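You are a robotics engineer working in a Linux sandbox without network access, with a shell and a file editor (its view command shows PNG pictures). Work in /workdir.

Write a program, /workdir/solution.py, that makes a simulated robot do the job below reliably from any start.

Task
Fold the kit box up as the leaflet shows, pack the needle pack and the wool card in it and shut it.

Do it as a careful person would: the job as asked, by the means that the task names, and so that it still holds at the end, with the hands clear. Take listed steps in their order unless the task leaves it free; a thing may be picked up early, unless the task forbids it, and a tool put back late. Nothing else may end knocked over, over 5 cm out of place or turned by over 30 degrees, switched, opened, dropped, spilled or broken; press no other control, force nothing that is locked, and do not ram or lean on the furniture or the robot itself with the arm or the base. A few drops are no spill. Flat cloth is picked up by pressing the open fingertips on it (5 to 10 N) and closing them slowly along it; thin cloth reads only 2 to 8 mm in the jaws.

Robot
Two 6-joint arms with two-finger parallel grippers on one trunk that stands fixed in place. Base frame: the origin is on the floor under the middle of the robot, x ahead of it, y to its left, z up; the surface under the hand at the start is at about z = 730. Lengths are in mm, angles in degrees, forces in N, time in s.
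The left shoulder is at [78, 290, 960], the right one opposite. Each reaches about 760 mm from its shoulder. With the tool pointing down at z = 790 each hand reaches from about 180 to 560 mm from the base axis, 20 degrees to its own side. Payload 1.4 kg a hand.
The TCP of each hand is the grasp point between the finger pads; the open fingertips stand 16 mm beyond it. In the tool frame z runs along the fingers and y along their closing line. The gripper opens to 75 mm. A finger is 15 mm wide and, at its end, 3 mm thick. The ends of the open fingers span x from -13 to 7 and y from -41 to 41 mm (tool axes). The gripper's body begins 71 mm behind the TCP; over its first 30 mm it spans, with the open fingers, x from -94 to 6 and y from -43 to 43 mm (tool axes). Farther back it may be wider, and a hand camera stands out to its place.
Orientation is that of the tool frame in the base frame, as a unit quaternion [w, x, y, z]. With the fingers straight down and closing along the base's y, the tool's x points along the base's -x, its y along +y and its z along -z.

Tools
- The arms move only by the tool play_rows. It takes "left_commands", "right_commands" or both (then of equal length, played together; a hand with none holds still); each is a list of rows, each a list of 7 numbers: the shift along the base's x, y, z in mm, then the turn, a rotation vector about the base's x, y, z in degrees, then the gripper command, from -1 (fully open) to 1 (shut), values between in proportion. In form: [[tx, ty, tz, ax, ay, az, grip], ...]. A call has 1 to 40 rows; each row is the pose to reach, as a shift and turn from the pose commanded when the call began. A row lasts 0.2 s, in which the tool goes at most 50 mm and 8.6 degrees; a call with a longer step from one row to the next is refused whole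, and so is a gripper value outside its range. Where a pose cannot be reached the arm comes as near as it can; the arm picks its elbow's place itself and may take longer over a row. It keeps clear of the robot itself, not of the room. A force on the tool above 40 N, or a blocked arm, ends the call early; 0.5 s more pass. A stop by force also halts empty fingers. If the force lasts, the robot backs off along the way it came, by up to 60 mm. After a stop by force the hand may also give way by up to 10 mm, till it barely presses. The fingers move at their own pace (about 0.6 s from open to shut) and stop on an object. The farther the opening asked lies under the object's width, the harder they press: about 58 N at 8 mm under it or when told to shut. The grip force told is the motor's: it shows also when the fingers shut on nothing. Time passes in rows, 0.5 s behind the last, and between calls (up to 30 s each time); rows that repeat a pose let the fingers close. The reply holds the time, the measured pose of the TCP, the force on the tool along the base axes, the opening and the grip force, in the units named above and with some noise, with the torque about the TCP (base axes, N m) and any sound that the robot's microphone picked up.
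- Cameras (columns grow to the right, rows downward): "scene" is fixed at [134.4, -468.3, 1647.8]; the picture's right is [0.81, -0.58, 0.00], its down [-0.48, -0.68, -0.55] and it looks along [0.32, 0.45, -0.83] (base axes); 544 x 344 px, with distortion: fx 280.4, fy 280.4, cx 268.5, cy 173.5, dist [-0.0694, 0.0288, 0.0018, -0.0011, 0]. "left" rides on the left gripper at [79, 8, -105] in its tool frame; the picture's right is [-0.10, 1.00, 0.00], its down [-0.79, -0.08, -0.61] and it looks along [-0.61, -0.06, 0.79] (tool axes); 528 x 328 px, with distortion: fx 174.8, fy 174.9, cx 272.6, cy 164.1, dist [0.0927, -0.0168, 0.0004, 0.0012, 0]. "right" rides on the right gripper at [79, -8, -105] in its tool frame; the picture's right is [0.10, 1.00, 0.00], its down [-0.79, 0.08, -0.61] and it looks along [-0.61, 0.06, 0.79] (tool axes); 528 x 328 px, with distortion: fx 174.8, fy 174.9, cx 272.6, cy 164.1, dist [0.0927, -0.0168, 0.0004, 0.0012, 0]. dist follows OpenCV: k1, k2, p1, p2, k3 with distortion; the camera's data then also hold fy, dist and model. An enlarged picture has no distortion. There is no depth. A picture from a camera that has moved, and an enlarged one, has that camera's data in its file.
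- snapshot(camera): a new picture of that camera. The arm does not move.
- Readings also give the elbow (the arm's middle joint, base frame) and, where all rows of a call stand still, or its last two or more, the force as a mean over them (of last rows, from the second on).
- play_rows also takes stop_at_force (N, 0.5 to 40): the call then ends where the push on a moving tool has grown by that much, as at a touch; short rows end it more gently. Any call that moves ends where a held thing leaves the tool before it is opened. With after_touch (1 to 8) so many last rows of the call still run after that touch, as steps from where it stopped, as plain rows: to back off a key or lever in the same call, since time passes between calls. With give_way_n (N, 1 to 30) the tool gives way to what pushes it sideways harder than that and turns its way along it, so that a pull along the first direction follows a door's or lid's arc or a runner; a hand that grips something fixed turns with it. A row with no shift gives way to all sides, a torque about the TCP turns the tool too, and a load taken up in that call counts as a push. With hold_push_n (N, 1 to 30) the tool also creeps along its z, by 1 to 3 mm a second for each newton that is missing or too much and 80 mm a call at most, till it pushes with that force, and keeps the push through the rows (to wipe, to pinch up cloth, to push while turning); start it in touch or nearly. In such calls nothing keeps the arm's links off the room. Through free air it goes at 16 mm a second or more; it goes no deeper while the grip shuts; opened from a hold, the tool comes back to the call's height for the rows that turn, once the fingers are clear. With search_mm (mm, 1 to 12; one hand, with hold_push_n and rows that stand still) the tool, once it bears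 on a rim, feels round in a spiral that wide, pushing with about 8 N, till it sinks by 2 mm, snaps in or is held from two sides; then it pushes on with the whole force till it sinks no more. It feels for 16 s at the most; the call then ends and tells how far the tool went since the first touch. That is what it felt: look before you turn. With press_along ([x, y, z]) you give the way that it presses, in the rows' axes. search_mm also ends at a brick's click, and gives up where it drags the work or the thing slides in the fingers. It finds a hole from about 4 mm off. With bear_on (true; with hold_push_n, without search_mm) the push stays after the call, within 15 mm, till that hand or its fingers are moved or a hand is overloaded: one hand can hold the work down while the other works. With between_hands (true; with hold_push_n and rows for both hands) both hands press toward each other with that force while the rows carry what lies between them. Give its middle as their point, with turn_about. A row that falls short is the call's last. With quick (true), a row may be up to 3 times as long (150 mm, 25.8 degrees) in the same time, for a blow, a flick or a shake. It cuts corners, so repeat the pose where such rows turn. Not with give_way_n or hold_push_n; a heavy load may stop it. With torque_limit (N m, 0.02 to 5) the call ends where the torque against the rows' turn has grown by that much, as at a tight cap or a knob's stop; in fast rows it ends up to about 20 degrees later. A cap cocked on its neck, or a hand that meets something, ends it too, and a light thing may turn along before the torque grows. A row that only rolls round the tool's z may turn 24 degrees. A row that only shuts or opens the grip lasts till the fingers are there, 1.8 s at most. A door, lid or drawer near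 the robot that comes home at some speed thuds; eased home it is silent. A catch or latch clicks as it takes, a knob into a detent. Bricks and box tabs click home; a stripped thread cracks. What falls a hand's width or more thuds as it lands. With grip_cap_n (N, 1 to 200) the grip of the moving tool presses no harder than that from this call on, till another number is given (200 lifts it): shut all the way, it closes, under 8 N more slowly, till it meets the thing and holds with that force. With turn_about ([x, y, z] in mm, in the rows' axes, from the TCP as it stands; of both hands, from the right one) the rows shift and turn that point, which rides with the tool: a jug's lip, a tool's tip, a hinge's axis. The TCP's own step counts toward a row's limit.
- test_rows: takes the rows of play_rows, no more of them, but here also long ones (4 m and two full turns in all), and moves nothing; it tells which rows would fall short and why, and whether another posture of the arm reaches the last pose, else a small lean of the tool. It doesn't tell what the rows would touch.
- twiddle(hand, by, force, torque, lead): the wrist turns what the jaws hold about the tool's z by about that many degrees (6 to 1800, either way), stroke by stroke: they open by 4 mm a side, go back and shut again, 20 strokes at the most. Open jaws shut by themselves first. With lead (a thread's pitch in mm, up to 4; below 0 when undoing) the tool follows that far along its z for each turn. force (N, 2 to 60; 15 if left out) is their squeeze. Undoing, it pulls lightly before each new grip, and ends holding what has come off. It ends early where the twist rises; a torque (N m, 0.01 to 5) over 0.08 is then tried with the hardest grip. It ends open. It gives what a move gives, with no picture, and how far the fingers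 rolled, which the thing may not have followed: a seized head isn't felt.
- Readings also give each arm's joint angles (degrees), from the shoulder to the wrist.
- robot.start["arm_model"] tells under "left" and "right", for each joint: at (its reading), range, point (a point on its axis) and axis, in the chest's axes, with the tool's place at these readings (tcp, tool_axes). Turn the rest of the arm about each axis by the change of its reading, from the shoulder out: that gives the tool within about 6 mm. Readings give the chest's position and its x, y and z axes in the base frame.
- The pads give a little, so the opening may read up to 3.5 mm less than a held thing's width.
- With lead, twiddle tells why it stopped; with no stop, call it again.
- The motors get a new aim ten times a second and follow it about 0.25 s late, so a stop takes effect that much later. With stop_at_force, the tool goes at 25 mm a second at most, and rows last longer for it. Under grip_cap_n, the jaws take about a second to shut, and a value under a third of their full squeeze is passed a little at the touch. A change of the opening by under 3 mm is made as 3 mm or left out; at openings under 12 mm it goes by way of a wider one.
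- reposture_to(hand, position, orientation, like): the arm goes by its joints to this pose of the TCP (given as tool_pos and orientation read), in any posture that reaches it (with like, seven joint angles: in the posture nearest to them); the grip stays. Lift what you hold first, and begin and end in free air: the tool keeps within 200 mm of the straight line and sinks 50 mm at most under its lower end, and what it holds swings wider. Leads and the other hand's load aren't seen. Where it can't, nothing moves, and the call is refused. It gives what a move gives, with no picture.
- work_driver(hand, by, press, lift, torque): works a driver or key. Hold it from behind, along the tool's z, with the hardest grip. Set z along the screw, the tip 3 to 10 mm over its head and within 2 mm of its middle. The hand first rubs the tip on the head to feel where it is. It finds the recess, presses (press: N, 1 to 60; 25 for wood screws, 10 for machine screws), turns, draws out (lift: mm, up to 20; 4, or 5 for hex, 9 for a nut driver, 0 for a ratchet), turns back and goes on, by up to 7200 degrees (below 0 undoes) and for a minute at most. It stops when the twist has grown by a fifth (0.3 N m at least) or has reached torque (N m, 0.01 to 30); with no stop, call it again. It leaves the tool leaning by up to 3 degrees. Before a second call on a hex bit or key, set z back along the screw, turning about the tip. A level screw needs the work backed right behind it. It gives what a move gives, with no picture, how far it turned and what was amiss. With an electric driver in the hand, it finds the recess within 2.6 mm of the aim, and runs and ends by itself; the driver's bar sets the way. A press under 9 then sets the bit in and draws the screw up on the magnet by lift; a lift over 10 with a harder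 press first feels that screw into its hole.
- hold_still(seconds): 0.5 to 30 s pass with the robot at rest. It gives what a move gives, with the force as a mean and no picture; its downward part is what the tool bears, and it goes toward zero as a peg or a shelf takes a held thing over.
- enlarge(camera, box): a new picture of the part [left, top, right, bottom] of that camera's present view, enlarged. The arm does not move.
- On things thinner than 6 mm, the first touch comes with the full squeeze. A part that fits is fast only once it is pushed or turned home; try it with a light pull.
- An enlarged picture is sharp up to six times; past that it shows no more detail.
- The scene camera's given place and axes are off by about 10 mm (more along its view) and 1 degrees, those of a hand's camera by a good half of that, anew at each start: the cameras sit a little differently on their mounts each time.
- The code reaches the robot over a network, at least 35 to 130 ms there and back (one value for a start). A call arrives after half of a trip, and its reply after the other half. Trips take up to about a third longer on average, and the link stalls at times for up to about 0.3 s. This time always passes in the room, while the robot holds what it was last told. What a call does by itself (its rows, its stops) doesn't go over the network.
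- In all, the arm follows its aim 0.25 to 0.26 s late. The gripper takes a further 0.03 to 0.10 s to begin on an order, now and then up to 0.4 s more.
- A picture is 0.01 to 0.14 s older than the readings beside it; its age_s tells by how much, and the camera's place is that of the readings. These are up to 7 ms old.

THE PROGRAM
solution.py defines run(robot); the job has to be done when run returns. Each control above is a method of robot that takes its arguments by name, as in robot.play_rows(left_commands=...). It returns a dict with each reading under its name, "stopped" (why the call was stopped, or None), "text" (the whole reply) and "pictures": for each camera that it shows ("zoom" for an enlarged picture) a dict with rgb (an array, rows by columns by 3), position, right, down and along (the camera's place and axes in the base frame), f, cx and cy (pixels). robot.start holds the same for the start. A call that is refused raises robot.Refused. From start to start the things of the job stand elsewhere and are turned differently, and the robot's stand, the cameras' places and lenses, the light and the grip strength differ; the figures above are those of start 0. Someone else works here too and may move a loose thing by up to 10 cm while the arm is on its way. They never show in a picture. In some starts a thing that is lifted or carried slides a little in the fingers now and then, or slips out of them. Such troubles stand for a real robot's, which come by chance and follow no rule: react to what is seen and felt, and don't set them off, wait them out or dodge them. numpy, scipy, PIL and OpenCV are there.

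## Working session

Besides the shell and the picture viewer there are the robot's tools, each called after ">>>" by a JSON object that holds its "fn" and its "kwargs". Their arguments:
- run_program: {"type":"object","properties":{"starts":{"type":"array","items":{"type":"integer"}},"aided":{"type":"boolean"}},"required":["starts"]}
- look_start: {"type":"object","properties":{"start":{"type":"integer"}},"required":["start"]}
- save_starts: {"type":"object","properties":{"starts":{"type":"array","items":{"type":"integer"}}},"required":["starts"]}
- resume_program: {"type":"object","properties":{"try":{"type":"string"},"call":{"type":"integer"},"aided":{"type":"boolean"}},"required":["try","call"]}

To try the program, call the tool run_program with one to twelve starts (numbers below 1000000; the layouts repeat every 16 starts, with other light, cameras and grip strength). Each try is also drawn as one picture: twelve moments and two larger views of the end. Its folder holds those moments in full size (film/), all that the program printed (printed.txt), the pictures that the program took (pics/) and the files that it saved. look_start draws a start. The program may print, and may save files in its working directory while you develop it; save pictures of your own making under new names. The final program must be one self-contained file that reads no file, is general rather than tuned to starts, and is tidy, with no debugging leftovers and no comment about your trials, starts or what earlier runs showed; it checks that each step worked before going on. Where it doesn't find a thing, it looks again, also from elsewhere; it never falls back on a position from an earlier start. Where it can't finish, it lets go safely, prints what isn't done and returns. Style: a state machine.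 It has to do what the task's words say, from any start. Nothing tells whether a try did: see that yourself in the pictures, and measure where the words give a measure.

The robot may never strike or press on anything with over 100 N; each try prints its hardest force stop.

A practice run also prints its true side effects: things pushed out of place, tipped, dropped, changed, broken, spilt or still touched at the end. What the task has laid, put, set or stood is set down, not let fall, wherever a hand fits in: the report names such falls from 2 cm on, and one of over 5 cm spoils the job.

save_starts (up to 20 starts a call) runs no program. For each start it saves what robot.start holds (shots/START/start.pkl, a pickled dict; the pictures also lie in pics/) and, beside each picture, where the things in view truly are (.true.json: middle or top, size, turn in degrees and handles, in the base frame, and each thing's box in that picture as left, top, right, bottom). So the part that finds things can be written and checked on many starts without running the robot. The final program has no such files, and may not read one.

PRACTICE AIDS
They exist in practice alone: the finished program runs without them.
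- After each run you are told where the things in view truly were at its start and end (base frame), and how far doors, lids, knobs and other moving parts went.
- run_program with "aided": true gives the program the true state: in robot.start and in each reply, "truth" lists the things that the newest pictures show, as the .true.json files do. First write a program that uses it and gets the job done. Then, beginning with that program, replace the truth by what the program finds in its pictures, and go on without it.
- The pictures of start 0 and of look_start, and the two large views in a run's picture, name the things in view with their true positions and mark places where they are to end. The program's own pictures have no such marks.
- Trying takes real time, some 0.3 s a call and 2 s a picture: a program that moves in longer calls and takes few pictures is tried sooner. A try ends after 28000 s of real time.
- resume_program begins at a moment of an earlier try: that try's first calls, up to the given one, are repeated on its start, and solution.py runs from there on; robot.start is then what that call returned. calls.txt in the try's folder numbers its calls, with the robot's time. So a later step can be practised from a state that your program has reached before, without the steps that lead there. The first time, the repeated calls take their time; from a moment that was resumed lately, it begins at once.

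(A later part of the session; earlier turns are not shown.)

>>> {"fn": "run_program", "kwargs": {"starts": [112,113,114,115,116,117,118,119,120,121,122,123]}}

```text
start 112: the program ran to its end; ended at 2420 s after 1227 calls; force stops 1, the hardest at 40 N; side effects: none; picture: runs/104_start112/film.png
truly, at the start (base frame, mm): kit box middle [518.0, 38.0, 731.0], turned 3.0 degrees; needle pack middle [576.0, -267.0, 740.0], turned -43.0 degrees; kit box inside top [518.0, 39.0, 733.0], turned 3.0 degrees; wool card middle [592.0, 423.0, 739.0], turned 131.0 degrees; kit box left back ear middle [401.0, 133.0, 731.0], turned to 0.0 degrees (shut 90.0, open 0.0); kit box left lid wing middle [406.0, 235.0, 731.0], turned to 0.0 degrees (shut 90.0, open 0.0); kit box left side middle [406.0, 32.0, 731.0], turned to -0.0 degrees (shut 90.0, open 0.0); thread reel middle [627.0, -540.0, 751.0], turned -90.0 degrees; kit box back wall middle [513.0, 140.0, 731.0], turned to -0.0 degrees (shut 90.0, open 0.0); kit box lid middle [508.0, 237.0, 731.0], turned to 0.0 degrees (shut 90.0, open 0.0); kit box left front ear middle [412.0, -71.0, 731.0], turned to -0.0 degrees (shut 90.0, open 0.0); kit box lid flap middle [503.0, 329.0, 731.0], turned to 0.0 degrees (shut 90.0, open 0.0); yellow t-shirt middle [515.0, -810.0, 732.0], its own corners (two of the hem, then the upper outer ends) [[333.0, -945.0, 732.0], [333.0, -676.0, 735.0], [603.0, -601.0, 733.0], [603.0, -1019.0, 733.0]], the middle of its top edge [676.0, -810.0, 732.0], 100% lying open; kit box front wall middle [523.0, -65.0, 731.0], turned to -0.0 degrees (shut 90.0, open 0.0); kit box right lid wing middle [609.0, 245.0, 731.0], turned to 0.0 degrees (shut 90.0, open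 0.0); kit box right back ear middle [625.0, 145.0, 731.0], turned to 0.0 degrees (shut 90.0, open 0.0)
truly, at the end (base frame, mm): thread reel middle [627.0, -540.0, 751.0], turned -90.0 degrees; kit box wall top middle [416.0, -99.0, 783.0], turned to 90.3 degrees (shut 90.0, open 0.0)
truly, parts that move: kit box left back ear turns from 90 (shut) to 0 (open) degrees: 0 at the start, -47 to 161.6 on the way, 89.8 at the end; kit box left lid wing turns from 90 (shut) to 0 (open) degrees: 0 at the start, 0 to 160.2 on the way, 92.7 at the end; kit box left side turns from 90 (shut) to 0 (open) degrees: -0 at the start, -0 to 154.3 on the way, 89.7 at the end; kit box back wall turns from 90 (shut) to 0 (open) degrees: -0 at the start, -4.2 to 90.6 on the way, 87.7 at the end; kit box lid turns from 90 (shut) to 0 (open) degrees: 0 at the start, -0.5 to 94.8 on the way, 94.1 at the end; kit box left front ear turns from 90 (shut) to 0 (open) degrees: -0 at the start, -46.7 to 156.9 on the way, 89.6 at the end; kit box lid flap turns from 90 (shut) to 0 (open) degrees: 0 at the start, -10.4 to 148.7 on the way, 85.6 at the end; kit box front wall turns from 90 (shut) to 0 (open) degrees: -0 at the start, -1.3 to 90.5 on the way, 89.4 at the end
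While folding the sides up: the robot stopped a move.
While folding the sides up: the robot stopped a move.
While folding the sides up: the robot stopped a move.
While folding the sides up: the robot stopped a move.
While folding the wings and the flap of the lid: the robot stopped a move.
The box is folded, packed and shut.

start 113: the program ran to its end; ended at 2348 s after 1163 calls; force stops 1, the hardest at 40 N; side effects: none; picture: runs/104_start113/film.png
truly, at the start (base frame, mm): kit box middle [404.0, 8.0, 731.0], turned 32.0 degrees; needle pack middle [506.0, -290.0, 740.0], turned -146.0 degrees; kit box inside top [403.0, 10.0, 733.0], turned 32.0 degrees; wool card middle [445.0, 330.0, 739.0], turned -92.0 degrees; kit box left lid wing middle [211.0, 127.0, 731.0], turned to 0.0 degrees (shut 90.0, open 0.0); kit box left back ear middle [255.0, 35.0, 731.0], turned to 0.0 degrees (shut 90.0, open 0.0); kit box lid middle [299.0, 177.0, 731.0], turned to 0.0 degrees (shut 90.0, open 0.0); kit box back wall middle [350.0, 95.0, 731.0], turned to 0.0 degrees (shut 90.0, open 0.0); kit box left side middle [309.0, -51.0, 731.0], turned to -0.0 degrees (shut 90.0, open 0.0); kit box lid flap middle [250.0, 256.0, 731.0], turned to 0.0 degrees (shut 90.0, open 0.0); kit box right lid wing middle [383.0, 234.0, 731.0], turned to 0.0 degrees (shut 90.0, open 0.0); kit box right back ear middle [445.0, 154.0, 731.0], turned to 0.0 degrees (shut 90.0, open 0.0); thread reel middle [527.0, -540.0, 751.0], turned -90.0 degrees; kit box right side middle [499.0, 67.0, 731.0], turned to 0.0 degrees (shut 90.0, open 0.0); kit box left front ear middle [363.0, -138.0, 731.0], turned to -0.0 degrees (shut 90.0, open 0.0); kit box front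 wall middle [458.0, -79.0, 731.0], turned to -0.0 degrees (shut 90.0, open 0.0)
truly, at the end (base frame, mm): kit box middle [391.0, -32.0, 731.0], turned 3.0 degrees; thread reel middle [527.0, -540.0, 751.0], turned -90.0 degrees; yellow t-shirt middle [415.0, -810.0, 732.0], its own corners (two of the hem, then the upper outer ends) [[233.0, -945.0, 732.0], [233.0, -676.0, 735.0], [503.0, -601.0, 733.0], [503.0, -1019.0, 733.0]], the middle of its top edge [576.0, -810.0, 732.0], 100% lying open; kit box wall top middle [394.0, -105.0, 783.0], turned to 89.9 degrees (shut 90.0, open 0.0); kit box front wall middle [394.0, -108.0, 757.0], turned to 89.4 degrees (shut 90.0, open 0.0); kit box inner wall middle [394.0, -101.0, 757.0], turned to 89.3 degrees (shut 90.0, open 0.0)
truly, parts that move: kit box left lid wing turns from 90 (shut) to 0 (open) degrees: 0 at the start, 0 to 155.1 on the way, 88.1 at the end; kit box left back ear turns from 90 (shut) to 0 (open) degrees: 0 at the start, -49.2 to 161.2 on the way, 89.5 at the end; kit box lid turns from 90 (shut) to 0 (open) degrees: 0 at the start, -0.7 to 94.9 on the way, 94.9 at the end; kit box back wall turns from 90 (shut) to 0 (open) degrees: 0 at the start, -0.9 to 90.6 on the way, 87.7 at the end; kit box left side turns from 90 (shut) to 0 (open) degrees: -0 at the start, -0 to 155 on the way, 89.7 at the end; kit box lid flap turns from 90 (shut) to 0 (open) degrees: 0 at the start, -9.6 to 148.3 on the way, 84.8 at the end; kit box right lid wing turns from 90 (shut) to 0 (open) degrees: 0 at the start, 0 to 149.4 on the way, 88 at the end; kit box right back ear turns from 90 (shut) to 0 (open) degrees: 0 at the start, -37.7 to 158.9 on the way, 89.6 at the end
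While folding the back wall up: the robot stopped a move.
While folding the wings and the flap of the lid: the robot stopped a move.
The box is folded, packed and shut.

start 114: the program ran to its end; ended at 2706 s after 1369 calls; force stops 0; side effects: none; picture: runs/104_start114/film.png
truly, at the start (base frame, mm): kit box middle [402.0, -105.0, 731.0], turned 17.0 degrees; needle pack middle [501.0, -377.0, 740.0], turned -116.0 degrees; kit box inside top [402.0, -104.0, 733.0], turned 17.0 degrees; wool card middle [514.0, 271.0, 739.0], turned -162.0 degrees; kit box lid middle [343.0, 85.0, 731.0], turned to 0.0 degrees (shut 90.0, open 0.0); kit box lid flap middle [315.0, 173.0, 731.0], turned to 0.0 degrees (shut 90.0, open 0.0); kit box left lid wing middle [245.0, 57.0, 731.0], turned to 0.0 degrees (shut 90.0, open 0.0); kit box back wall middle [372.0, -8.0, 731.0], turned to -0.0 degrees (shut 90.0, open 0.0); kit box right lid wing middle [438.0, 118.0, 731.0], turned to 0.0 degrees (shut 90.0, open 0.0); kit box left back ear middle [265.0, -42.0, 731.0], turned to 0.0 degrees (shut 90.0, open 0.0); kit box right back ear middle [479.0, 25.0, 731.0], turned to 0.0 degrees (shut 90.0, open 0.0); kit box left side middle [295.0, -139.0, 731.0], turned to -0.0 degrees (shut 90.0, open 0.0); thread reel middle [527.0, -640.0, 751.0], turned -90.0 degrees; kit box right side middle [509.0, -72.0, 731.0], turned to -0.0 degrees (shut 90.0, open 0.0); kit box front wall middle [433.0, -203.0, 731.0], turned to -0.0 degrees (shut 90.0, open 0.0); kit box left front ear middle [326.0, -237.0, 731.0], turned to -0.0 degrees (shut 90.0, open 0.0)
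truly, at the end (base frame, mm): kit box middle [403.0, -179.0, 731.0], turned 8.0 degrees; needle pack middle [397.0, -154.0, 743.0], turned 5.0 degrees; kit box inside top [402.0, -177.0, 733.0], turned 8.0 degrees; wool card middle [403.0, -205.0, 742.0], turned -171.0 degrees; kit box left front ear middle [356.0, -260.0, 757.0], turned to 89.6 degrees (shut 90.0, open 0.0); kit box wall top middle [413.0, -252.0, 782.0], turned to 90.6 degrees (shut 90.0, open 0.0); kit box front wall middle [414.0, -255.0, 757.0], turned to 89.4 degrees (shut 90.0, open 0.0); kit box inner wall middle [413.0, -248.0, 757.0], turned to 88.6 degrees (shut 90.0, open 0.0); kit box left side middle [317.0, -192.0, 757.0], turned to 89.2 degrees (shut 90.0, open 0.0); thread reel middle [527.0, -640.0, 751.0], turned -90.0 degrees; kit box left lid wing middle [303.0, -96.0, 846.0], turned to 78.2 degrees (shut 90.0, open 0.0); kit box left back ear middle [334.0, -117.0, 757.0], turned to 93.8 degrees (shut 90.0, open 0.0); kit box lid flap middle [387.0, -77.0, 923.0], turned to 65.0 degrees (shut 90.0, open 0.0); kit box right side middle [488.0, -166.0, 757.0], turned to 89.6 degrees (shut 90.0, open 0.0)
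truly, parts that move: kit box lid turns from 90 (shut) to 0 (open) degrees: 0 at the start, -3.2 to 65.9 on the way, 36 at the end; kit box lid flap turns from 90 (shut) to 0 (open) degrees: 0 at the start, -11.8 to 130 on the way, 65 at the end; kit box left lid wing turns from 90 (shut) to 0 (open) degrees: 0 at the start, 0 to 166.5 on the way, 78.2 at the end; kit box back wall turns from 90 (shut) to 0 (open) degrees: -0 at the start, -1.7 to 90.9 on the way, 49.3 at the end; kit box right lid wing turns from 90 (shut) to 0 (open) degrees: 0 at the start, 0 to 154.7 on the way, 89.8 at the end; kit box left back ear turns from 90 (shut) to 0 (open) degrees: 0 at the start, -47.7 to 161.6 on the way, 93.8 at the end; kit box right back ear turns from 90 (shut) to 0 (open) degrees: 0 at the start, -45.3 to 160.6 on the way, 93.1 at the end; kit box left side turns from 90 (shut) to 0 (open) degrees: -0 at the start, -0 to 154.5 on the way, 89.2 at the end
While folding the wings and the flap of the lid: the robot stopped a move.
While folding the wings and the flap of the lid: the robot stopped a move.
While folding the wings and the flap of the lid: the robot stopped a move.
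While shutting the lid: the left hand cannot reach a pose that it needs.
While shutting the lid: the left hand cannot reach a pose that it needs.
While shutting the lid: the left hand cannot reach a pose that it needs.
While shutting the lid: the left hand cannot reach a pose that it needs.
While shutting the lid: the robot stopped a move.
Not done: shutting the lid, tucking the wings and the flap of the lid in

start 115: the program ran to its end; ended at 2386 s after 1191 calls; force stops 3, the hardest at 40 N; side effects: none; picture: runs/104_start115/film.png
truly, at the start (base frame, mm): kit box middle [504.0, -41.0, 731.0], turned 141.0 degrees; needle pack middle [508.0, -380.0, 740.0], turned -32.0 degrees; kit box inside top [503.0, -42.0, 733.0], turned 141.0 degrees; wool card middle [542.0, 315.0, 739.0], turned 175.0 degrees; kit box lid flap middle [322.0, -268.0, 731.0], turned to 0.0 degrees (shut 90.0, open 0.0); thread reel middle [627.0, -590.0, 751.0], turned -90.0 degrees; kit box left lid wing middle [457.0, -262.0, 731.0], turned to 0.0 degrees (shut 90.0, open 0.0); kit box lid middle [380.0, -196.0, 731.0], turned to 0.0 degrees (shut 90.0, open 0.0); yellow t-shirt middle [515.0, -860.0, 732.0], its own corners (two of the hem, then the upper outer ends) [[333.0, -995.0, 732.0], [333.0, -726.0, 735.0], [603.0, -651.0, 733.0], [603.0, -1069.0, 733.0]], the middle of its top edge [676.0, -860.0, 732.0], 100% lying open
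truly, at the end (base frame, mm): kit box middle [415.0, 22.0, 731.0], turned 178.0 degrees; thread reel middle [627.0, -590.0, 751.0], turned -90.0 degrees
truly, parts that move: kit box lid flap turns from 90 (shut) to 0 (open) degrees: 0 at the start, -8.9 to 124.3 on the way, 84.9 at the end; kit box left lid wing turns from 90 (shut) to 0 (open) degrees: 0 at the start, 0 to 167.1 on the way, 95.9 at the end; kit box lid turns from 90 (shut) to 0 (open) degrees: 0 at the start, -0.4 to 94.9 on the way, 94.9 at the end; kit box right side turns from 90 (shut) to 0 (open) degrees: -0 at the start, -0 to 154 on the way, 89.7 at the end; kit box right front ear turns from 90 (shut) to 0 (open) degrees: -0 at the start, -45.8 to 157.6 on the way, 89.6 at the end; kit box right back ear turns from 90 (shut) to 0 (open) degrees: 0 at the start, -46.2 to 162 on the way, 89.6 at the end; kit box front wall turns from 90 (shut) to 0 (open) degrees: -0 at the start, -1.7 to 90.6 on the way, 89.4 at the end; kit box wall top turns from 90 (shut) to 0 (open) degrees: -0 at the start, -2.1 to 92.7 on the way, 88.6 at the end
While folding the sides up: the robot stopped a move.
While folding the sides up: the robot stopped a move.
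While folding the sides up: the robot stopped a move.
While folding the sides up: the robot stopped a move.
While folding the wings and the flap of the lid: the robot stopped a move.
The box is folded, packed and shut.

start 116: the program ran to its end; ended at 2522 s after 1260 calls; force stops 1, the hardest at 46 N; side effects: none; picture: runs/104_start116/film.png
truly, at the start (base frame, mm): kit box middle [415.0, 18.0, 731.0], turned 20.0 degrees; needle pack middle [502.0, -237.0, 740.0], turned 60.0 degrees; kit box inside top [415.0, 19.0, 733.0], turned 20.0 degrees; wool card middle [431.0, 401.0, 739.0], turned 16.0 degrees; kit box lid middle [346.0, 204.0, 731.0], turned to 0.0 degrees (shut 90.0, open 0.0); kit box right lid wing middle [439.0, 243.0, 731.0], turned to 0.0 degrees (shut 90.0, open 0.0); kit box back wall middle [379.0, 114.0, 731.0], turned to -0.0 degrees (shut 90.0, open 0.0); kit box lid flap middle [313.0, 291.0, 731.0], turned to 0.0 degrees (shut 90.0, open 0.0); kit box right back ear middle [485.0, 152.0, 731.0], turned to 0.0 degrees (shut 90.0, open 0.0); kit box left lid wing middle [249.0, 172.0, 731.0], turned to 0.0 degrees (shut 90.0, open 0.0); thread reel middle [527.0, -540.0, 751.0], turned -90.0 degrees; kit box left back ear middle [275.0, 74.0, 731.0], turned to 0.0 degrees (shut 90.0, open 0.0); kit box right side middle [520.0, 57.0, 731.0], turned to -0.0 degrees (shut 90.0, open 0.0); kit box left side middle [310.0, -22.0, 731.0], turned to -0.0 degrees (shut 90.0, open 0.0); kit box front wall middle [451.0, -78.0, 731.0], turned to -0.0 degrees (shut 90.0, open 0.0); kit box right front ear middle [556.0, -39.0, 731.0], turned to -0.0 degrees (shut 90.0, open 0.0)
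truly, at the end (base frame, mm): thread reel middle [527.0, -540.0, 751.0], turned -90.0 degrees; yellow t-shirt middle [416.0, -810.0, 732.0], its own corners (two of the hem, then the upper outer ends) [[233.0, -945.0, 732.0], [234.0, -676.0, 735.0], [503.0, -601.0, 733.0], [503.0, -1019.0, 733.0]], the middle of its top edge [576.0, -810.0, 732.0], 100% lying open; kit box wall top middle [395.0, -107.0, 783.0], turned to 90.3 degrees (shut 90.0, open 0.0); kit box front wall middle [395.0, -110.0, 757.0], turned to 89.4 degrees (shut 90.0, open 0.0)
truly, parts that move: kit box lid turns from 90 (shut) to 0 (open) degrees: 0 at the start, -4.7 to 94.9 on the way, 94.2 at the end; kit box right lid wing turns from 90 (shut) to 0 (open) degrees: 0 at the start, 0 to 166.1 on the way, 93.8 at the end; kit box back wall turns from 90 (shut) to 0 (open) degrees: -0 at the start, -2.7 to 90.6 on the way, 87.7 at the end; kit box lid flap turns from 90 (shut) to 0 (open) degrees: 0 at the start, -12.6 to 146.1 on the way, 85.6 at the end; kit box right back ear turns from 90 (shut) to 0 (open) degrees: 0 at the start, -70.4 to 160.5 on the way, 89.5 at the end; kit box left lid wing turns from 90 (shut) to 0 (open) degrees: 0 at the start, 0 to 164.8 on the way, 95.8 at the end; kit box left back ear turns from 90 (shut) to 0 (open) degrees: 0 at the start, -44.6 to 161.8 on the way, 89.5 at the end; kit box right side turns from 90 (shut) to 0 (open) degrees: -0 at the start, -0 to 161.3 on the way, 89.8 at the end
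While folding the sides up: the robot stopped a move.
While folding the wings and the flap of the lid: the robot stopped a move.
While folding the wings and the flap of the lid: the robot stopped a move.
The box is folded, packed and shut.

start 117: the program ran to its end; ended at 2382 s after 1154 calls; force stops 1, the hardest at 40 N; side effects: none; picture: runs/104_start117/film.png
truly, at the start (base frame, mm): kit box middle [406.0, 194.0, 731.0], turned 174.0 degrees; needle pack middle [484.0, -218.0, 740.0], turned 29.0 degrees; kit box inside top [406.0, 193.0, 733.0], turned 174.0 degrees; wool card middle [430.0, 486.0, 739.0], turned 71.0 degrees; kit box right front ear middle [306.0, 308.0, 731.0], turned to -0.0 degrees (shut 90.0, open 0.0); kit box right side middle [295.0, 206.0, 731.0], turned to -0.0 degrees (shut 90.0, open 0.0); kit box front wall middle [417.0, 296.0, 731.0], turned to -0.0 degrees (shut 90.0, open 0.0); thread reel middle [527.0, -440.0, 751.0], turned -90.0 degrees; kit box wall top middle [420.0, 325.0, 731.0], turned to -0.0 degrees (shut 90.0, open 0.0); kit box inner wall middle [423.0, 353.0, 731.0], turned to -0.0 degrees (shut 90.0, open 0.0); kit box right back ear middle [284.0, 105.0, 731.0], turned to 0.0 degrees (shut 90.0, open 0.0); kit box back wall middle [396.0, 93.0, 731.0], turned to -0.0 degrees (shut 90.0, open 0.0); kit box left front ear middle [529.0, 285.0, 731.0], turned to -0.0 degrees (shut 90.0, open 0.0); kit box left side middle [518.0, 183.0, 731.0], turned to -0.0 degrees (shut 90.0, open 0.0); kit box left back ear middle [507.0, 81.0, 731.0], turned to 0.0 degrees (shut 90.0, open 0.0); kit box right lid wing middle [284.0, 4.0, 731.0], turned to 0.0 degrees (shut 90.0,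 open 0.0)
truly, at the end (base frame, mm): thread reel middle [527.0, -440.0, 751.0], turned -90.0 degrees; yellow t-shirt middle [415.0, -710.0, 732.0], its own corners (two of the hem, then the upper outer ends) [[233.0, -845.0, 732.0], [233.0, -576.0, 735.0], [503.0, -501.0, 733.0], [503.0, -919.0, 733.0]], the middle of its top edge [576.0, -710.0, 732.0], 100% lying open; kit box wall top middle [405.0, 98.0, 782.0], turned to 90.5 degrees (shut 90.0, open 0.0)
truly, parts that move: kit box right front ear turns from 90 (shut) to 0 (open) degrees: -0 at the start, -43.8 to 156.6 on the way, 89.6 at the end; kit box right side turns from 90 (shut) to 0 (open) degrees: -0 at the start, -0 to 153.3 on the way, 89.7 at the end; kit box front wall turns from 90 (shut) to 0 (open) degrees: -0 at the start, -4.7 to 90.5 on the way, 89.4 at the end; kit box wall top turns from 90 (shut) to 0 (open) degrees: -0 at the start, -0.9 to 97.7 on the way, 90.5 at the end; kit box inner wall turns from 90 (shut) to 0 (open) degrees: -0 at the start, -0 to 111.5 on the way, 88.7 at the end; kit box right back ear turns from 90 (shut) to 0 (open) degrees: 0 at the start, -44.1 to 162.2 on the way, 89.9 at the end; kit box back wall turns from 90 (shut) to 0 (open) degrees: -0 at the start, -0.9 to 90.6 on the way, 87.6 at the end; kit box left front ear turns from 90 (shut) to 0 (open) degrees: -0 at the start, -34.7 to 156.1 on the way, 89.6 at the end
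While folding the sides up: the robot stopped a move.
While folding the wings and the flap of the lid: the robot stopped a move.
While folding the wings and the flap of the lid: the robot stopped a move.
The box is folded, packed and shut.

start 118: the program ran to its end; ended at 2244 s after 1140 calls; force stops 2, the hardest at 40 N; side effects: none; picture: runs/104_start118/film.png
truly, at the start (base frame, mm): kit box middle [375.0, 128.0, 731.0], turned -3.0 degrees; needle pack middle [472.0, -206.0, 740.0], turned -117.0 degrees; kit box inside top [375.0, 130.0, 733.0], turned -3.0 degrees; wool card middle [490.0, 497.0, 739.0], turned -166.0 degrees; thread reel middle [527.0, -440.0, 751.0], turned -90.0 degrees; kit box lid flap middle [389.0, 420.0, 731.0], turned to 0.0 degrees (shut 90.0, open 0.0); kit box left lid wing middle [283.0, 335.0, 731.0], turned to 0.0 degrees (shut 90.0, open 0.0); yellow t-shirt middle [415.0, -710.0, 732.0], its own corners (two of the hem, then the upper outer ends) [[233.0, -845.0, 732.0], [233.0, -576.0, 735.0], [503.0, -501.0, 733.0], [503.0, -919.0, 733.0]], the middle of its top edge [576.0, -710.0, 732.0], 100% lying open; kit box lid middle [384.0, 327.0, 731.0], turned to 0.0 degrees (shut 90.0, open 0.0); kit box right lid wing middle [486.0, 326.0, 731.0], turned to 0.0 degrees (shut 90.0, open 0.0); kit box left back ear middle [268.0, 235.0, 731.0], turned to 0.0 degrees (shut 90.0, open 0.0); kit box back wall middle [380.0, 230.0, 731.0], turned to -0.0 degrees (shut 90.0, open 0.0)
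truly, at the end (base frame, mm): kit box middle [386.0, -52.0, 731.0], turned 5.0 degrees; thread reel middle [527.0, -440.0, 751.0], turned -90.0 degrees; yellow t-shirt middle [415.0, -710.0, 732.0], its own corners (two of the hem, then the upper outer ends) [[233.0, -845.0, 732.0], [233.0, -576.0, 735.0], [503.0, -501.0, 733.0], [503.0, -919.0, 733.0]], the middle of its top edge [576.0, -710.0, 732.0], 100% lying open; kit box wall top middle [391.0, -125.0, 782.0], turned to 94.0 degrees (shut 90.0, open 0.0); kit box front wall middle [392.0, -129.0, 757.0], turned to 89.5 degrees (shut 90.0, open 0.0); kit box inner wall middle [391.0, -121.0, 757.0], turned to 85.2 degrees (shut 90.0, open 0.0)
truly, parts that move: kit box lid flap turns from 90 (shut) to 0 (open) degrees: 0 at the start, -10.7 to 123.2 on the way, 84.8 at the end; kit box left lid wing turns from 90 (shut) to 0 (open) degrees: 0 at the start, 0 to 168.6 on the way, 97 at the end; kit box lid turns from 90 (shut) to 0 (open) degrees: 0 at the start, -0.5 to 94.9 on the way, 94.9 at the end; kit box right lid wing turns from 90 (shut) to 0 (open) degrees: 0 at the start, 0 to 153.1 on the way, 88.5 at the end; kit box left back ear turns from 90 (shut) to 0 (open) degrees: 0 at the start, -43.3 to 161.5 on the way, 89.5 at the end; kit box back wall turns from 90 (shut) to 0 (open) degrees: -0 at the start, -2.5 to 90.6 on the way, 87.7 at the end; kit box left side turns from 90 (shut) to 0 (open) degrees: -0 at the start, -0 to 153.1 on the way, 89.7 at the end; kit box left front ear turns from 90 (shut) to 0 (open) degrees: -0 at the start, -43 to 156.8 on the way, 89.6 at the end
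While folding the sides up: the robot stopped a move.
While folding the sides up: the robot stopped a move.
While folding the wings and the flap of the lid: the robot stopped a move.
The box is folded, packed and shut.

start 119: the program ran to its end; ended at 2142 s after 1080 calls; force stops 0; side effects: none; picture: runs/104_start119/film.png
truly, at the start (base frame, mm): kit box middle [437.0, -26.0, 731.0], turned -3.0 degrees; needle pack middle [560.0, -330.0, 740.0], turned 102.0 degrees; kit box inside top [438.0, -24.0, 733.0], turned -3.0 degrees; wool card middle [488.0, 358.0, 739.0], turned -7.0 degrees; kit box left lid wing middle [347.0, 182.0, 731.0], turned to 0.0 degrees (shut 90.0, open 0.0); kit box left back ear middle [331.0, 82.0, 731.0], turned to 0.0 degrees (shut 90.0, open 0.0); kit box lid middle [449.0, 173.0, 731.0], turned to 0.0 degrees (shut 90.0, open 0.0); kit box back wall middle [443.0, 76.0, 731.0], turned to -0.0 degrees (shut 90.0, open 0.0); kit box lid flap middle [454.0, 265.0, 731.0], turned to 0.0 degrees (shut 90.0, open 0.0); kit box left side middle [325.0, -20.0, 731.0], turned to -0.0 degrees (shut 90.0, open 0.0); kit box right lid wing middle [550.0, 171.0, 731.0], turned to 0.0 degrees (shut 90.0, open 0.0); kit box right back ear middle [555.0, 69.0, 731.0], turned to 0.0 degrees (shut 90.0, open 0.0); kit box right side middle [549.0, -32.0, 731.0], turned to -0.0 degrees (shut 90.0, open 0.0); kit box left front ear middle [320.0, -122.0, 731.0], turned to -0.0 degrees (shut 90.0, open 0.0); kit box front wall middle [432.0, -128.0, 731.0], turned to -0.0 degrees (shut 90.0, open 0.0); kit box wall top middle [430.0, -157.0, 731.0], turned to -0.0 degrees (shut 90.0, open 0.0)
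truly, at the end (base frame, mm): kit box middle [396.0, -41.0, 731.0], turned 5.0 degrees; thread reel middle [577.0, -590.0, 751.0], turned -90.0 degrees; kit box wall top middle [402.0, -114.0, 782.0], turned to 92.1 degrees (shut 90.0, open 0.0); kit box front wall middle [402.0, -117.0, 757.0], turned to 89.4 degrees (shut 90.0, open 0.0); kit box inner wall middle [401.0, -110.0, 757.0], turned to 87.1 degrees (shut 90.0, open 0.0); kit box lid flap middle [401.0, -106.0, 757.0], turned to 85.5 degrees (shut 90.0, open 0.0)
truly, parts that move: kit box left lid wing turns from 90 (shut) to 0 (open) degrees: 0 at the start, 0 to 158.3 on the way, 91.5 at the end; kit box left back ear turns from 90 (shut) to 0 (open) degrees: 0 at the start, -50.7 to 161.5 on the way, 89.6 at the end; kit box lid turns from 90 (shut) to 0 (open) degrees: 0 at the start, -0.5 to 94.9 on the way, 94.3 at the end; kit box back wall turns from 90 (shut) to 0 (open) degrees: -0 at the start, -3.5 to 90.6 on the way, 87.7 at the end; kit box lid flap turns from 90 (shut) to 0 (open) degrees: 0 at the start, -9.7 to 149 on the way, 85.5 at the end; kit box left side turns from 90 (shut) to 0 (open) degrees: -0 at the start, -0 to 155.5 on the way, 89.7 at the end; kit box right lid wing turns from 90 (shut) to 0 (open) degrees: 0 at the start, 0 to 151.2 on the way, 88 at the end; kit box right back ear turns from 90 (shut) to 0 (open) degrees: 0 at the start, -30.4 to 161.1 on the way, 89.7 at the end
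While folding the sides up: the robot stopped a move.
The box is folded, packed and shut.

start 120: the program ran to its end; ended at 2302 s after 1189 calls; force stops 0; side effects: none; picture: runs/104_start120/film.png
truly, at the start (base frame, mm): kit box middle [512.0, 70.0, 731.0], turned -173.0 degrees; needle pack middle [659.0, -326.0, 740.0], turned 150.0 degrees; kit box inside top [512.0, 68.0, 733.0], turned -173.0 degrees; wool card middle [578.0, 352.0, 739.0], turned -74.0 degrees; thread reel middle [677.0, -540.0, 751.0], turned -90.0 degrees; kit box lid flap middle [545.0, -220.0, 731.0], turned to 0.0 degrees (shut 90.0, open 0.0); kit box right lid wing middle [434.0, -143.0, 731.0], turned to 0.0 degrees (shut 90.0, open 0.0); yellow t-shirt middle [565.0, -810.0, 732.0], its own corners (two of the hem, then the upper outer ends) [[383.0, -945.0, 732.0], [383.0, -676.0, 735.0], [653.0, -601.0, 733.0], [653.0, -1019.0, 733.0]], the middle of its top edge [726.0, -810.0, 732.0], 100% lying open; kit box inner wall middle [493.0, 228.0, 731.0], turned to -0.0 degrees (shut 90.0, open 0.0)
truly, at the end (base frame, mm): kit box middle [398.0, 33.0, 731.0], turned 177.0 degrees; kit box wall top middle [402.0, 106.0, 782.0], turned to 92.3 degrees (shut 90.0, open 0.0)
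truly, parts that move: kit box lid flap turns from 90 (shut) to 0 (open) degrees: 0 at the start, -8.6 to 122.7 on the way, 84.8 at the end; kit box right lid wing turns from 90 (shut) to 0 (open) degrees: 0 at the start, 0 to 166.5 on the way, 96 at the end; kit box inner wall turns from 90 (shut) to 0 (open) degrees: -0 at the start, -0 to 107.9 on the way, 86.9 at the end; kit box right front ear turns from 90 (shut) to 0 (open) degrees: -0 at the start, -48.4 to 157.2 on the way, 89.6 at the end; kit box right side turns from 90 (shut) to 0 (open) degrees: -0 at the start, -0 to 154.9 on the way, 89.7 at the end; kit box wall top turns from 90 (shut) to 0 (open) degrees: -0 at the start, -0.7 to 97.8 on the way, 92.3 at the end; kit box front wall turns from 90 (shut) to 0 (open) degrees: -0 at the start, -3.8 to 90.6 on the way, 89.4 at the end; kit box right back ear turns from 90 (shut) to 0 (open) degrees: 0 at the start, -48.8 to 161.3 on the way, 89.5 at the end
While folding the sides up: the robot stopped a move.
While folding the sides up: the robot stopped a move.
While folding the sides up: the robot stopped a move.
While folding the sides up: the robot stopped a move.
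Not done: tucking the wings and the flap of the lid in

start 121: the program ran to its end; ended at 2396 s after 1201 calls; force stops 0; side effects: none; picture: runs/104_start121/film.png
truly, at the start (base frame, mm): kit box middle [368.0, 71.0, 731.0], turned 35.0 degrees; needle pack middle [400.0, -234.0, 740.0], turned -7.0 degrees; kit box inside top [367.0, 72.0, 733.0], turned 35.0 degrees; wool card middle [466.0, 472.0, 739.0], turned 154.0 degrees; kit box left front ear middle [335.0, -78.0, 731.0], turned to -0.0 degrees (shut 90.0, open 0.0); kit box left side middle [276.0, 6.0, 731.0], turned to -0.0 degrees (shut 90.0, open 0.0); kit box front wall middle [427.0, -13.0, 731.0], turned to -0.0 degrees (shut 90.0, open 0.0); kit box wall top middle [443.0, -36.0, 731.0], turned to 0.0 degrees (shut 90.0, open 0.0); kit box inner wall middle [460.0, -60.0, 731.0], turned to 0.0 degrees (shut 90.0, open 0.0); kit box left back ear middle [217.0, 89.0, 731.0], turned to 0.0 degrees (shut 90.0, open 0.0); kit box back wall middle [309.0, 154.0, 731.0], turned to 0.0 degrees (shut 90.0, open 0.0); kit box right front ear middle [518.0, 52.0, 731.0], turned to -0.0 degrees (shut 90.0, open 0.0); kit box right side middle [459.0, 135.0, 731.0], turned to 0.0 degrees (shut 90.0, open 0.0); kit box lid flap middle [200.0, 309.0, 731.0], turned to 0.0 degrees (shut 90.0, open 0.0); kit box left lid wing middle [168.0, 178.0, 731.0], turned to 0.0 degrees (shut 90.0, open 0.0); kit box right back ear middle [401.0, 218.0, 731.0], turned to 0.0 degrees (shut 90.0, open 0.0)
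truly, at the end (base frame, mm): kit box middle [397.0, -50.0, 731.0], turned 3.0 degrees; thread reel middle [477.0, -490.0, 751.0], turned -90.0 degrees; yellow t-shirt middle [365.0, -760.0, 732.0], its own corners (two of the hem, then the upper outer ends) [[183.0, -895.0, 732.0], [183.0, -626.0, 735.0], [453.0, -551.0, 733.0], [453.0, -969.0, 733.0]], the middle of its top edge [526.0, -760.0, 732.0], 100% lying open; kit box wall top middle [401.0, -123.0, 783.0], turned to 90.1 degrees (shut 90.0, open 0.0); kit box front wall middle [401.0, -126.0, 757.0], turned to 89.4 degrees (shut 90.0, open 0.0); kit box inner wall middle [401.0, -119.0, 757.0], turned to 89.1 degrees (shut 90.0, open 0.0)
truly, parts that move: kit box left front ear turns from 90 (shut) to 0 (open) degrees: -0 at the start, -42.9 to 156.2 on the way, 89.6 at the end; kit box left side turns from 90 (shut) to 0 (open) degrees: -0 at the start, -0 to 153.1 on the way, 89.7 at the end; kit box front wall turns from 90 (shut) to 0 (open) degrees: -0 at the start, -2.6 to 90.5 on the way, 89.4 at the end; kit box wall top turns from 90 (shut) to 0 (open) degrees: 0 at the start, -1.7 to 97.7 on the way, 90.1 at the end; kit box inner wall turns from 90 (shut) to 0 (open) degrees: 0 at the start, 0 to 108.8 on the way, 89.1 at the end; kit box left back ear turns from 90 (shut) to 0 (open) degrees: 0 at the start, -43.2 to 162.4 on the way, 89.5 at the end; kit box back wall turns from 90 (shut) to 0 (open) degrees: 0 at the start, -1.7 to 90.6 on the way, 87.7 at the end; kit box right front ear turns from 90 (shut) to 0 (open) degrees: -0 at the start, -34.2 to 155.8 on the way, 89.6 at the end
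While folding the sides up: the robot stopped a move.
While folding the wings and the flap of the lid: the robot stopped a move.
While folding the wings and the flap of the lid: the robot stopped a move.
While folding the wings and the flap of the lid: the robot stopped a move.
While folding the wings and the flap of the lid: the robot stopped a move.
The box is folded, packed and shut.

start 122: the program ran to its end; ended at 2439 s after 1198 calls; force stops 0; side effects: none; picture: runs/104_start122/film.png
truly, at the start (base frame, mm): kit box middle [463.0, -15.0, 731.0], turned -11.0 degrees; needle pack middle [587.0, -294.0, 740.0], turned -75.0 degrees; kit box inside top [463.0, -14.0, 733.0], turned -11.0 degrees; wool card middle [600.0, 351.0, 739.0], turned -35.0 degrees; thread reel middle [627.0, -590.0, 751.0], turned -90.0 degrees; kit box left lid wing middle [404.0, 203.0, 731.0], turned to 0.0 degrees (shut 90.0, open 0.0); kit box lid flap middle [521.0, 271.0, 731.0], turned to 0.0 degrees (shut 90.0, open 0.0); kit box inner wall middle [431.0, -172.0, 731.0], turned to -0.0 degrees (shut 90.0, open 0.0); yellow t-shirt middle [515.0, -860.0, 732.0], its own corners (two of the hem, then the upper outer ends) [[333.0, -995.0, 732.0], [333.0, -726.0, 735.0], [603.0, -651.0, 733.0], [603.0, -1069.0, 733.0]], the middle of its top edge [676.0, -860.0, 732.0], 100% lying open; kit box lid middle [502.0, 180.0, 731.0], turned to 0.0 degrees (shut 90.0, open 0.0); kit box left back ear middle [373.0, 107.0, 731.0], turned to 0.0 degrees (shut 90.0, open 0.0)
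truly, at the end (base frame, mm): kit box middle [414.0, -32.0, 731.0], turned 2.0 degrees
truly, parts that move: kit box left lid wing turns from 90 (shut) to 0 (open) degrees: 0 at the start, 0 to 164.4 on the way, 94.8 at the end; kit box lid flap turns from 90 (shut) to 0 (open) degrees: 0 at the start, -11.4 to 130 on the way, 85.1 at the end; kit box inner wall turns from 90 (shut) to 0 (open) degrees: -0 at the start, -0 to 110 on the way, 90.9 at the end; kit box lid turns from 90 (shut) to 0 (open) degrees: 0 at the start, -0.7 to 94.9 on the way, 94.7 at the end; kit box left back ear turns from 90 (shut) to 0 (open) degrees: 0 at the start, -48.6 to 162.4 on the way, 89.7 at the end; kit box left side turns from 90 (shut) to 0 (open) degrees: -0 at the start, -0 to 154.8 on the way, 89.7 at the end; kit box back wall turns from 90 (shut) to 0 (open) degrees: -0 at the start, -2.4 to 90.6 on the way, 87.7 at the end; kit box left front ear turns from 90 (shut) to 0 (open) degrees: -0 at the start, -48.3 to 156.6 on the way, 89.6 at the end
While folding the sides up: the robot stopped a move.
While folding the sides up: the robot stopped a move.
The box is folded, packed and shut.

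start 123: the program ran to its end; ended at 2362 s after 1167 calls; force stops 2, the hardest at 40 N; side effects: none; picture: runs/104_start123/film.png
truly, at the start (base frame, mm): kit box middle [416.0, -19.0, 731.0], turned 19.0 degrees; needle pack middle [476.0, -303.0, 740.0], turned 166.0 degrees; kit box inside top [415.0, -17.0, 733.0], turned 19.0 degrees; wool card middle [447.0, 360.0, 739.0], turned -44.0 degrees; kit box lid middle [350.0, 169.0, 731.0], turned to 0.0 degrees (shut 90.0, open 0.0); kit box right lid wing middle [445.0, 206.0, 731.0], turned to 0.0 degrees (shut 90.0, open 0.0); kit box lid flap middle [319.0, 256.0, 731.0], turned to 0.0 degrees (shut 90.0, open 0.0); kit box back wall middle [382.0, 77.0, 731.0], turned to -0.0 degrees (shut 90.0, open 0.0); kit box left lid wing middle [253.0, 138.0, 731.0], turned to 0.0 degrees (shut 90.0, open 0.0); kit box right back ear middle [488.0, 114.0, 731.0], turned to 0.0 degrees (shut 90.0, open 0.0); kit box left back ear middle [276.0, 40.0, 731.0], turned to 0.0 degrees (shut 90.0, open 0.0); thread reel middle [527.0, -540.0, 751.0], turned -90.0 degrees; kit box right side middle [522.0, 18.0, 731.0], turned to -0.0 degrees (shut 90.0, open 0.0); kit box left side middle [310.0, -56.0, 731.0], turned to -0.0 degrees (shut 90.0, open 0.0); yellow t-shirt middle [415.0, -810.0, 732.0], its own corners (two of the hem, then the upper outer ends) [[233.0, -945.0, 732.0], [233.0, -676.0, 735.0], [503.0, -601.0, 733.0], [503.0, -1019.0, 733.0]], the middle of its top edge [576.0, -810.0, 732.0], 100% lying open; kit box front wall middle [450.0, -116.0, 731.0], turned to -0.0 degrees (shut 90.0, open 0.0)
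truly, at the end (base frame, mm): kit box middle [407.0, -37.0, 731.0], turned 2.0 degrees; thread reel middle [527.0, -540.0, 751.0], turned -90.0 degrees; yellow t-shirt middle [415.0, -810.0, 732.0], its own corners (two of the hem, then the upper outer ends) [[233.0, -945.0, 732.0], [233.0, -676.0, 735.0], [503.0, -601.0, 733.0], [503.0, -1019.0, 733.0]], the middle of its top edge [576.0, -810.0, 732.0], 100% lying open; kit box wall top middle [410.0, -111.0, 783.0], turned to 89.3 degrees (shut 90.0, open 0.0)
truly, parts that move: kit box lid turns from 90 (shut) to 0 (open) degrees: 0 at the start, -4.4 to 95 on the way, 94.8 at the end; kit box right lid wing turns from 90 (shut) to 0 (open) degrees: 0 at the start, 0 to 154.6 on the way, 88.7 at the end; kit box lid flap turns from 90 (shut) to 0 (open) degrees: 0 at the start, -10.5 to 146.7 on the way, 84.9 at the end; kit box back wall turns from 90 (shut) to 0 (open) degrees: -0 at the start, -1.2 to 90.7 on the way, 87.8 at the end; kit box left lid wing turns from 90 (shut) to 0 (open) degrees: 0 at the start, 0 to 151.5 on the way, 88 at the end; kit box right back ear turns from 90 (shut) to 0 (open) degrees: 0 at the start, -40.9 to 163.5 on the way, 89.7 at the end; kit box left back ear turns from 90 (shut) to 0 (open) degrees: 0 at the start, -45.1 to 163 on the way, 89.5 at the end; kit box right side turns from 90 (shut) to 0 (open) degrees: -0 at the start, -0 to 152.4 on the way, 89.7 at the end
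While folding the sides up: the robot stopped a move.
While folding the sides up: the robot stopped a move.
While folding the wings and the flap of the lid: the robot stopped a move.
The box is folded, packed and shut.
```

```bash
cd /workdir; python3 sm.py 104 | cut -c1-420; grep -n "== rock_back" -A60 runs/104_start114/log.txt | cut -c1-220; echo; tail -n 22 runs/104_start120/log.txt | cut -c1-220
```

```text
104_start112 edge295 make_: sides:sli5,rs7,blk3,F40,swes2,ls5 ears:sli2,fole4 front:iw2,pulf wall_:benw inner:clickclick,locf back_:lf3,rail rock_:lea lid_c:rlw4,blk,lea2,llw5,lf4 rock_:lea pack:tra2 shut:shul inspe: | err [0. 0.] sd [0. 0.] q 0.87
    T 4 the robot stopped a move@sides:1937/stroke:1415/roll_over:1401
    T 1 the robot stopped a move@lid_creases:2034/stroke:1415/roll_over:1401
    END None #1227 t=2419.8 real=1142 
104_start113 edge205 make_:sho sides:sli5,rs5,swes2,ls5 ears:sli2,fole4 front:iw3,pulf wall_:benw inner:clickclick,locf back_:lf3,F40,lea,rail rock_:lea lid_c:rlw4,blk,lea,llw3,lf4 rock_:lea pack:tra2 shut:shul inspe: | err [0. 0.] sd [0. 0.] q 0.8
    T 1 the robot stopped a move@back_wall:2012/stroke:1415/roll_over:1401
    T 1 the robot stopped a move@lid_creases:2034/stroke:1415/roll_over:1401
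    END None #1163 t=2347.5 real=1117 
104_start114 edge200 make_:sho sides:sli2,rs5,swes2,ls5 ears:sli2,fole4 front:iw2,pulf wall_:benw inner:clickclick,locf back_:lf2,rail rock_:lea lid_c:rlw5,blk3,lea4,llw4,rail,lf4 rock_:lea pack:tra2 shut:shul2,blk | err [0. 0.] sd [0. 0.] q 0.78
    T 3 the robot stopped a move@lid_creases:2034/stroke:1415/roll_over:1401
    T 4 the left hand cannot reach a pose that@shut:2130/shut_lid:1663/step:1649
    T 1 the robot stopped a move@shut:2130/shut_lid:1663/step:1649
    END shut #1369 t=2705.8 real=1318 
104_start115 edge310 make_: sides:body,sli3,ls6,F403,blk,swes2,rs4 ears:sli,fole4 front:iw3,pulf wall_:benw inner:clickclick,locf back_:lf2,rail rock_:lea lid_c:lea4,llw5,blk,rlw4,lf3 rock_:lea pack:tra2 shut:shul inspe: | err [0. 0.] sd [0. 0.] q 0.83
    T 2 the robot stopped a move@sides:1937/stroke:1415/roll_over:1401
    T 1 the robot stopped a move@sides:1934/arrange_for:1927/arrange:1917/slide:1360
    T 1 the robot stopped a move@sides:1934/arrange_for:1927/arrange:1917/slide:1369
    T 1 the robot stopped a move@lid_creases:2034/stroke:1415/roll_over:1401
    END None #1191 t=2385.9 real=1126 
104_start116 edge200 make_:sho sides:sli4,rs5,swes3,ls5,note ears:fole4 front:iw3,pulf wall_:benw inner:clickclick,locf back_:lea,lf2,rail rock_:lea lid_c:rlw5,blk2,lea4,llw5,rail,lf5 rock_:lea pack:tra2 shut:shul inspe: | err [0. 0.] sd [0. 0.] q 0.81
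    T 1 the robot stopped a move@sides:1937/stroke:1415/roll_over:1406
    T 1 the robot stopped a move@lid_creases:2034/stroke:1415/roll_over:1401
    T 1 the robot stopped a move@lid_creases:2034/stroke:1415/roll_over:1403
    END None #1260 t=2521.8 real=1200 
104_start117 edge205 make_:sho sides:sli3,ls6,F40,swes2,rs5 ears:sli2,fole4 front:iw2,pulf wall_:benw inner:clickclick,locf back_:lf2,rail rock_:lea lid_c:lea3,llw5,blk2,rlw4,lf4 rock_:lea pack:tra2 shut:shul inspe: | err [0. 0.] sd [0. 0.] q 0.81
    T 1 the robot stopped a move@sides:1937/stroke:1415/roll_over:1401
    T 1 the robot stopped a move@lid_creases:2034/stroke:1415/roll_over:1401
    T 1 the robot stopped a move@lid_creases:2034/stroke:1415/roll_over:1403
    END None #1154 t=2381.8 real=1128 
104_start118 edge205 make_:sho sides:rs6,sli3,F402,swes2,ls4 ears:sli2,fole4 front:iw3,pulf wall_:benw inner:clickclick,locf back_:lf2,rail rock_:lea lid_c:rlw4,blk,lea2,llw4,lf3 rock_:lea pack:tra2 shut:shul inspe: | err [0. 0.] sd [0. 0.] q 0.84
    T 2 the robot stopped a move@sides:1937/stroke:1415/roll_over:1401
    T 1 the robot stopped a move@lid_creases:2034/stroke:1415/roll_over:1401
    END None #1140 t=2244.0 real=1058 
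104_start119 edge260 make_: sides:sli3,rs5,blk,swes2,ls5 ears:sli2,fole4 front:iw2,pulf wall_:benw inner:clickclick,locf back_:lf2,rail rock_:lea lid_c:rlw4,llw4,lf4 rock_:lea pack:tra2 shut:shul inspe: | err [0. 0.] sd [0. 0.] q 0.8
    T 1 the robot stopped a move@sides:1937/stroke:1415/roll_over:1401
    END None #1080 t=2142.2 real=1013 
104_start120 edge365 make_: sides:sli4,ls6,blk4,swes3,rs4 ears:sli2,fole4 front:iw2,pulf wall_:benw inner:clickclick,locf back_:lf2,rail rock_:lea lid_c:llw4,lea3,rlw4,lf3 rock_:lea pack:tra2 shut:shul inspe: | err [0. 0.] sd [0. 0.] q 0.71
    T 3 the robot stopped a move@sides:1937/stroke:1415/roll_over:1401
    T 1 the robot stopped a move@sides:1937/stroke:1415/roll_over:1406
    END inspect #1189 t=2301.9 real=1113 
104_start121 edge155 make_:sho sides:sli5,rs5,blk,swes2,ls5 ears:sli2,fole4 front:iw3,pulf wall_:benw inner:clickclick,locf back_:lf2,rail rock_:lea lid_c:rlw5,blk4,lea3,llw4,lf3 rock_:lea pack:tra2 shut:shul inspe: | err [0. 0.] sd [0. 0.] q 0.8
    T 1 the robot stopped a move@sides:1937/stroke:1415/roll_over:1401
    T 3 the robot stopped a move@lid_creases:2034/stroke:1415/roll_over:1401
    T 1 the robot stopped a move@lid_creases:2034/stroke:1415/roll_over:1403
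    END None #1201 t=2396.0 real=1144 
104_start122 edge315 make_: sides:sli4,rs5,blk2,swes2,ls5 ears:sli2,fole4 front:iw2,pulf wall_:benw inner:clickclick,locf back_:lf2,rail rock_:lea lid_c:lea3,rlw5,llw4,lf4 rock_:lea pack:tra3,OUT shut:shul inspe: | err [0. 0.] sd [0. 0.] q 0.84
    T 1 the robot stopped a move@sides:1937/stroke:1415/roll_over:1401
    T 1 the robot stopped a move@sides:1937/stroke:1415/roll_over:1403
    END None #1198 t=2439.3 real=1141 
104_start123 edge195 make_:sho sides:sli2,rs6,F402,swes2,ls6 ears:fole4 front:iw3,pulf wall_:benw inner:clickclick,locf back_:lf2,rail rock_:lea lid_c:rlw4,blk,lea5,llw4,fole,rail,lf4 rock_:lea pack:tra2 shut:shul inspe: | err [0. 0.] sd [0. 0.] q 0.86
    T 2 the robot stopped a move@sides:1937/stroke:1415/roll_over:1401
    T 1 the robot stopped a move@lid_creases:2034/stroke:1415/roll_over:1401
    END None #1167 t=2362.1 real=1113 
121:== rock_back #1095 t=2187.0 real=1052 
122-  lead #1095-1101
123-  see l (401,-27,4)  rlw=92 llw=97 lf=71 l=4 q0.88/355/2
124-== pack #1107 t=2216.8 real=1075 
125-  found needle pack [ 504.  -370.1] 64 None calls 4
126-  transfer needle pack ('right', array([-0.8, -1.6, -9.8]))
127-  shift_of needle pack 0.0
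128-  see r (401,-26,4)  q0.93/208/1
129-  inside needle pack True None
130-  found wool card [508.3 379.2] 18 None calls 2
131-  transfer wool card ('left', array([ 1.6,  0.5, -9.8]))
132-  shift_of wool card 2.8
133-  see l (403,-28,5)  q0.94/144/1
134-  inside wool card True None
135-== shut #1151 t=2311.1 real=1118 
136-  shut_lid #1151-1180
137-  see r (393,-103,8)  bw=33 l=23 q0.78/193/2
138-  shut_lid #1189-1218
139-  see r (405,-176,9)  bw=42 l=27 q0.79/200/2
140-  TROUBLE Trouble('the left hand cannot reach a pose that it needs') ['shut:2130', 'w:2188', 'shut_lid:1663', 'step:1649', 'move_both:371']
141-  see r (406,-174,9)  bw=50 l=33 q0.86/293/2
142-  TROUBLE Trouble('the left hand cannot reach a pose that it needs') ['shut:2130', 'w:2188', 'shut_lid:1663', 'step:1649', 'move_both:371']
143-  see r (406,-173,9)  bw=51 l=31 q0.88/206/2
144-  TROUBLE Trouble('the left hand cannot reach a pose that it needs') ['shut:2130', 'w:2188', 'shut_lid:1663', 'step:1649', 'move_both:371']
145-  see r (404,-171,9)  bw=52 l=30 q0.88/213/2
146-  TROUBLE Trouble('the left hand cannot reach a pose that it needs') ['shut:2130', 'w:2188', 'shut_lid:1663', 'step:1649', 'move_both:371']
147-  see r (403,-168,9)  bw=52 l=29 q0.86/211/2
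148-  NOTE shut_lid/step:1649 row 1 (left hand): the arm was blocked (hand on something o
149-  TROUBLE Trouble('the robot stopped a move') ['shut:2130', 'w:2188', 'shut_lid:1663', 'step:1649', 'move_both:374', 'play:410']
150-END shut #1369 t=2705.8 real=1318 

  see r (414,34,176)  lf=71 q0.93/404/2 TIP None
== rock_back #1074 t=2088.7 real=991 
  lead #1074-1081
  see r (412,34,177)  llw=84 rlw=94 lf=68 l=1 q0.99/420/2
== pack #1085 t=2112.7 real=1011 
  found needle pack [ 668.4 -336.3] 149 None calls 3
  transfer needle pack ('right', array([ 4.9, -1.5, -8.6]))
  shift_of needle pack 4.0
  see r (413,33,176)  q0.93/128/1
  inside needle pack True None
  found wool card [594.5 344.6] 105 None calls 6
  transfer wool card ('left', array([ 1.3,  0.4, -9.9]))
  shift_of wool card 2.0
  see l (408,31,176)  q0.81/61/1
  inside wool card True None
== shut #1137 t=2201.8 real=1052 
  shut_lid #1137-1167
  see l (412,25,177)  bw=89 l=92 q0.99/347/2
== inspect #1175 t=2266.7 real=1093 
  see r (410,29,177)  q0.79/244/2
  see r (409,30,177)  q0.82/213/2
END inspect #1189 t=2301.9 real=1113 
```

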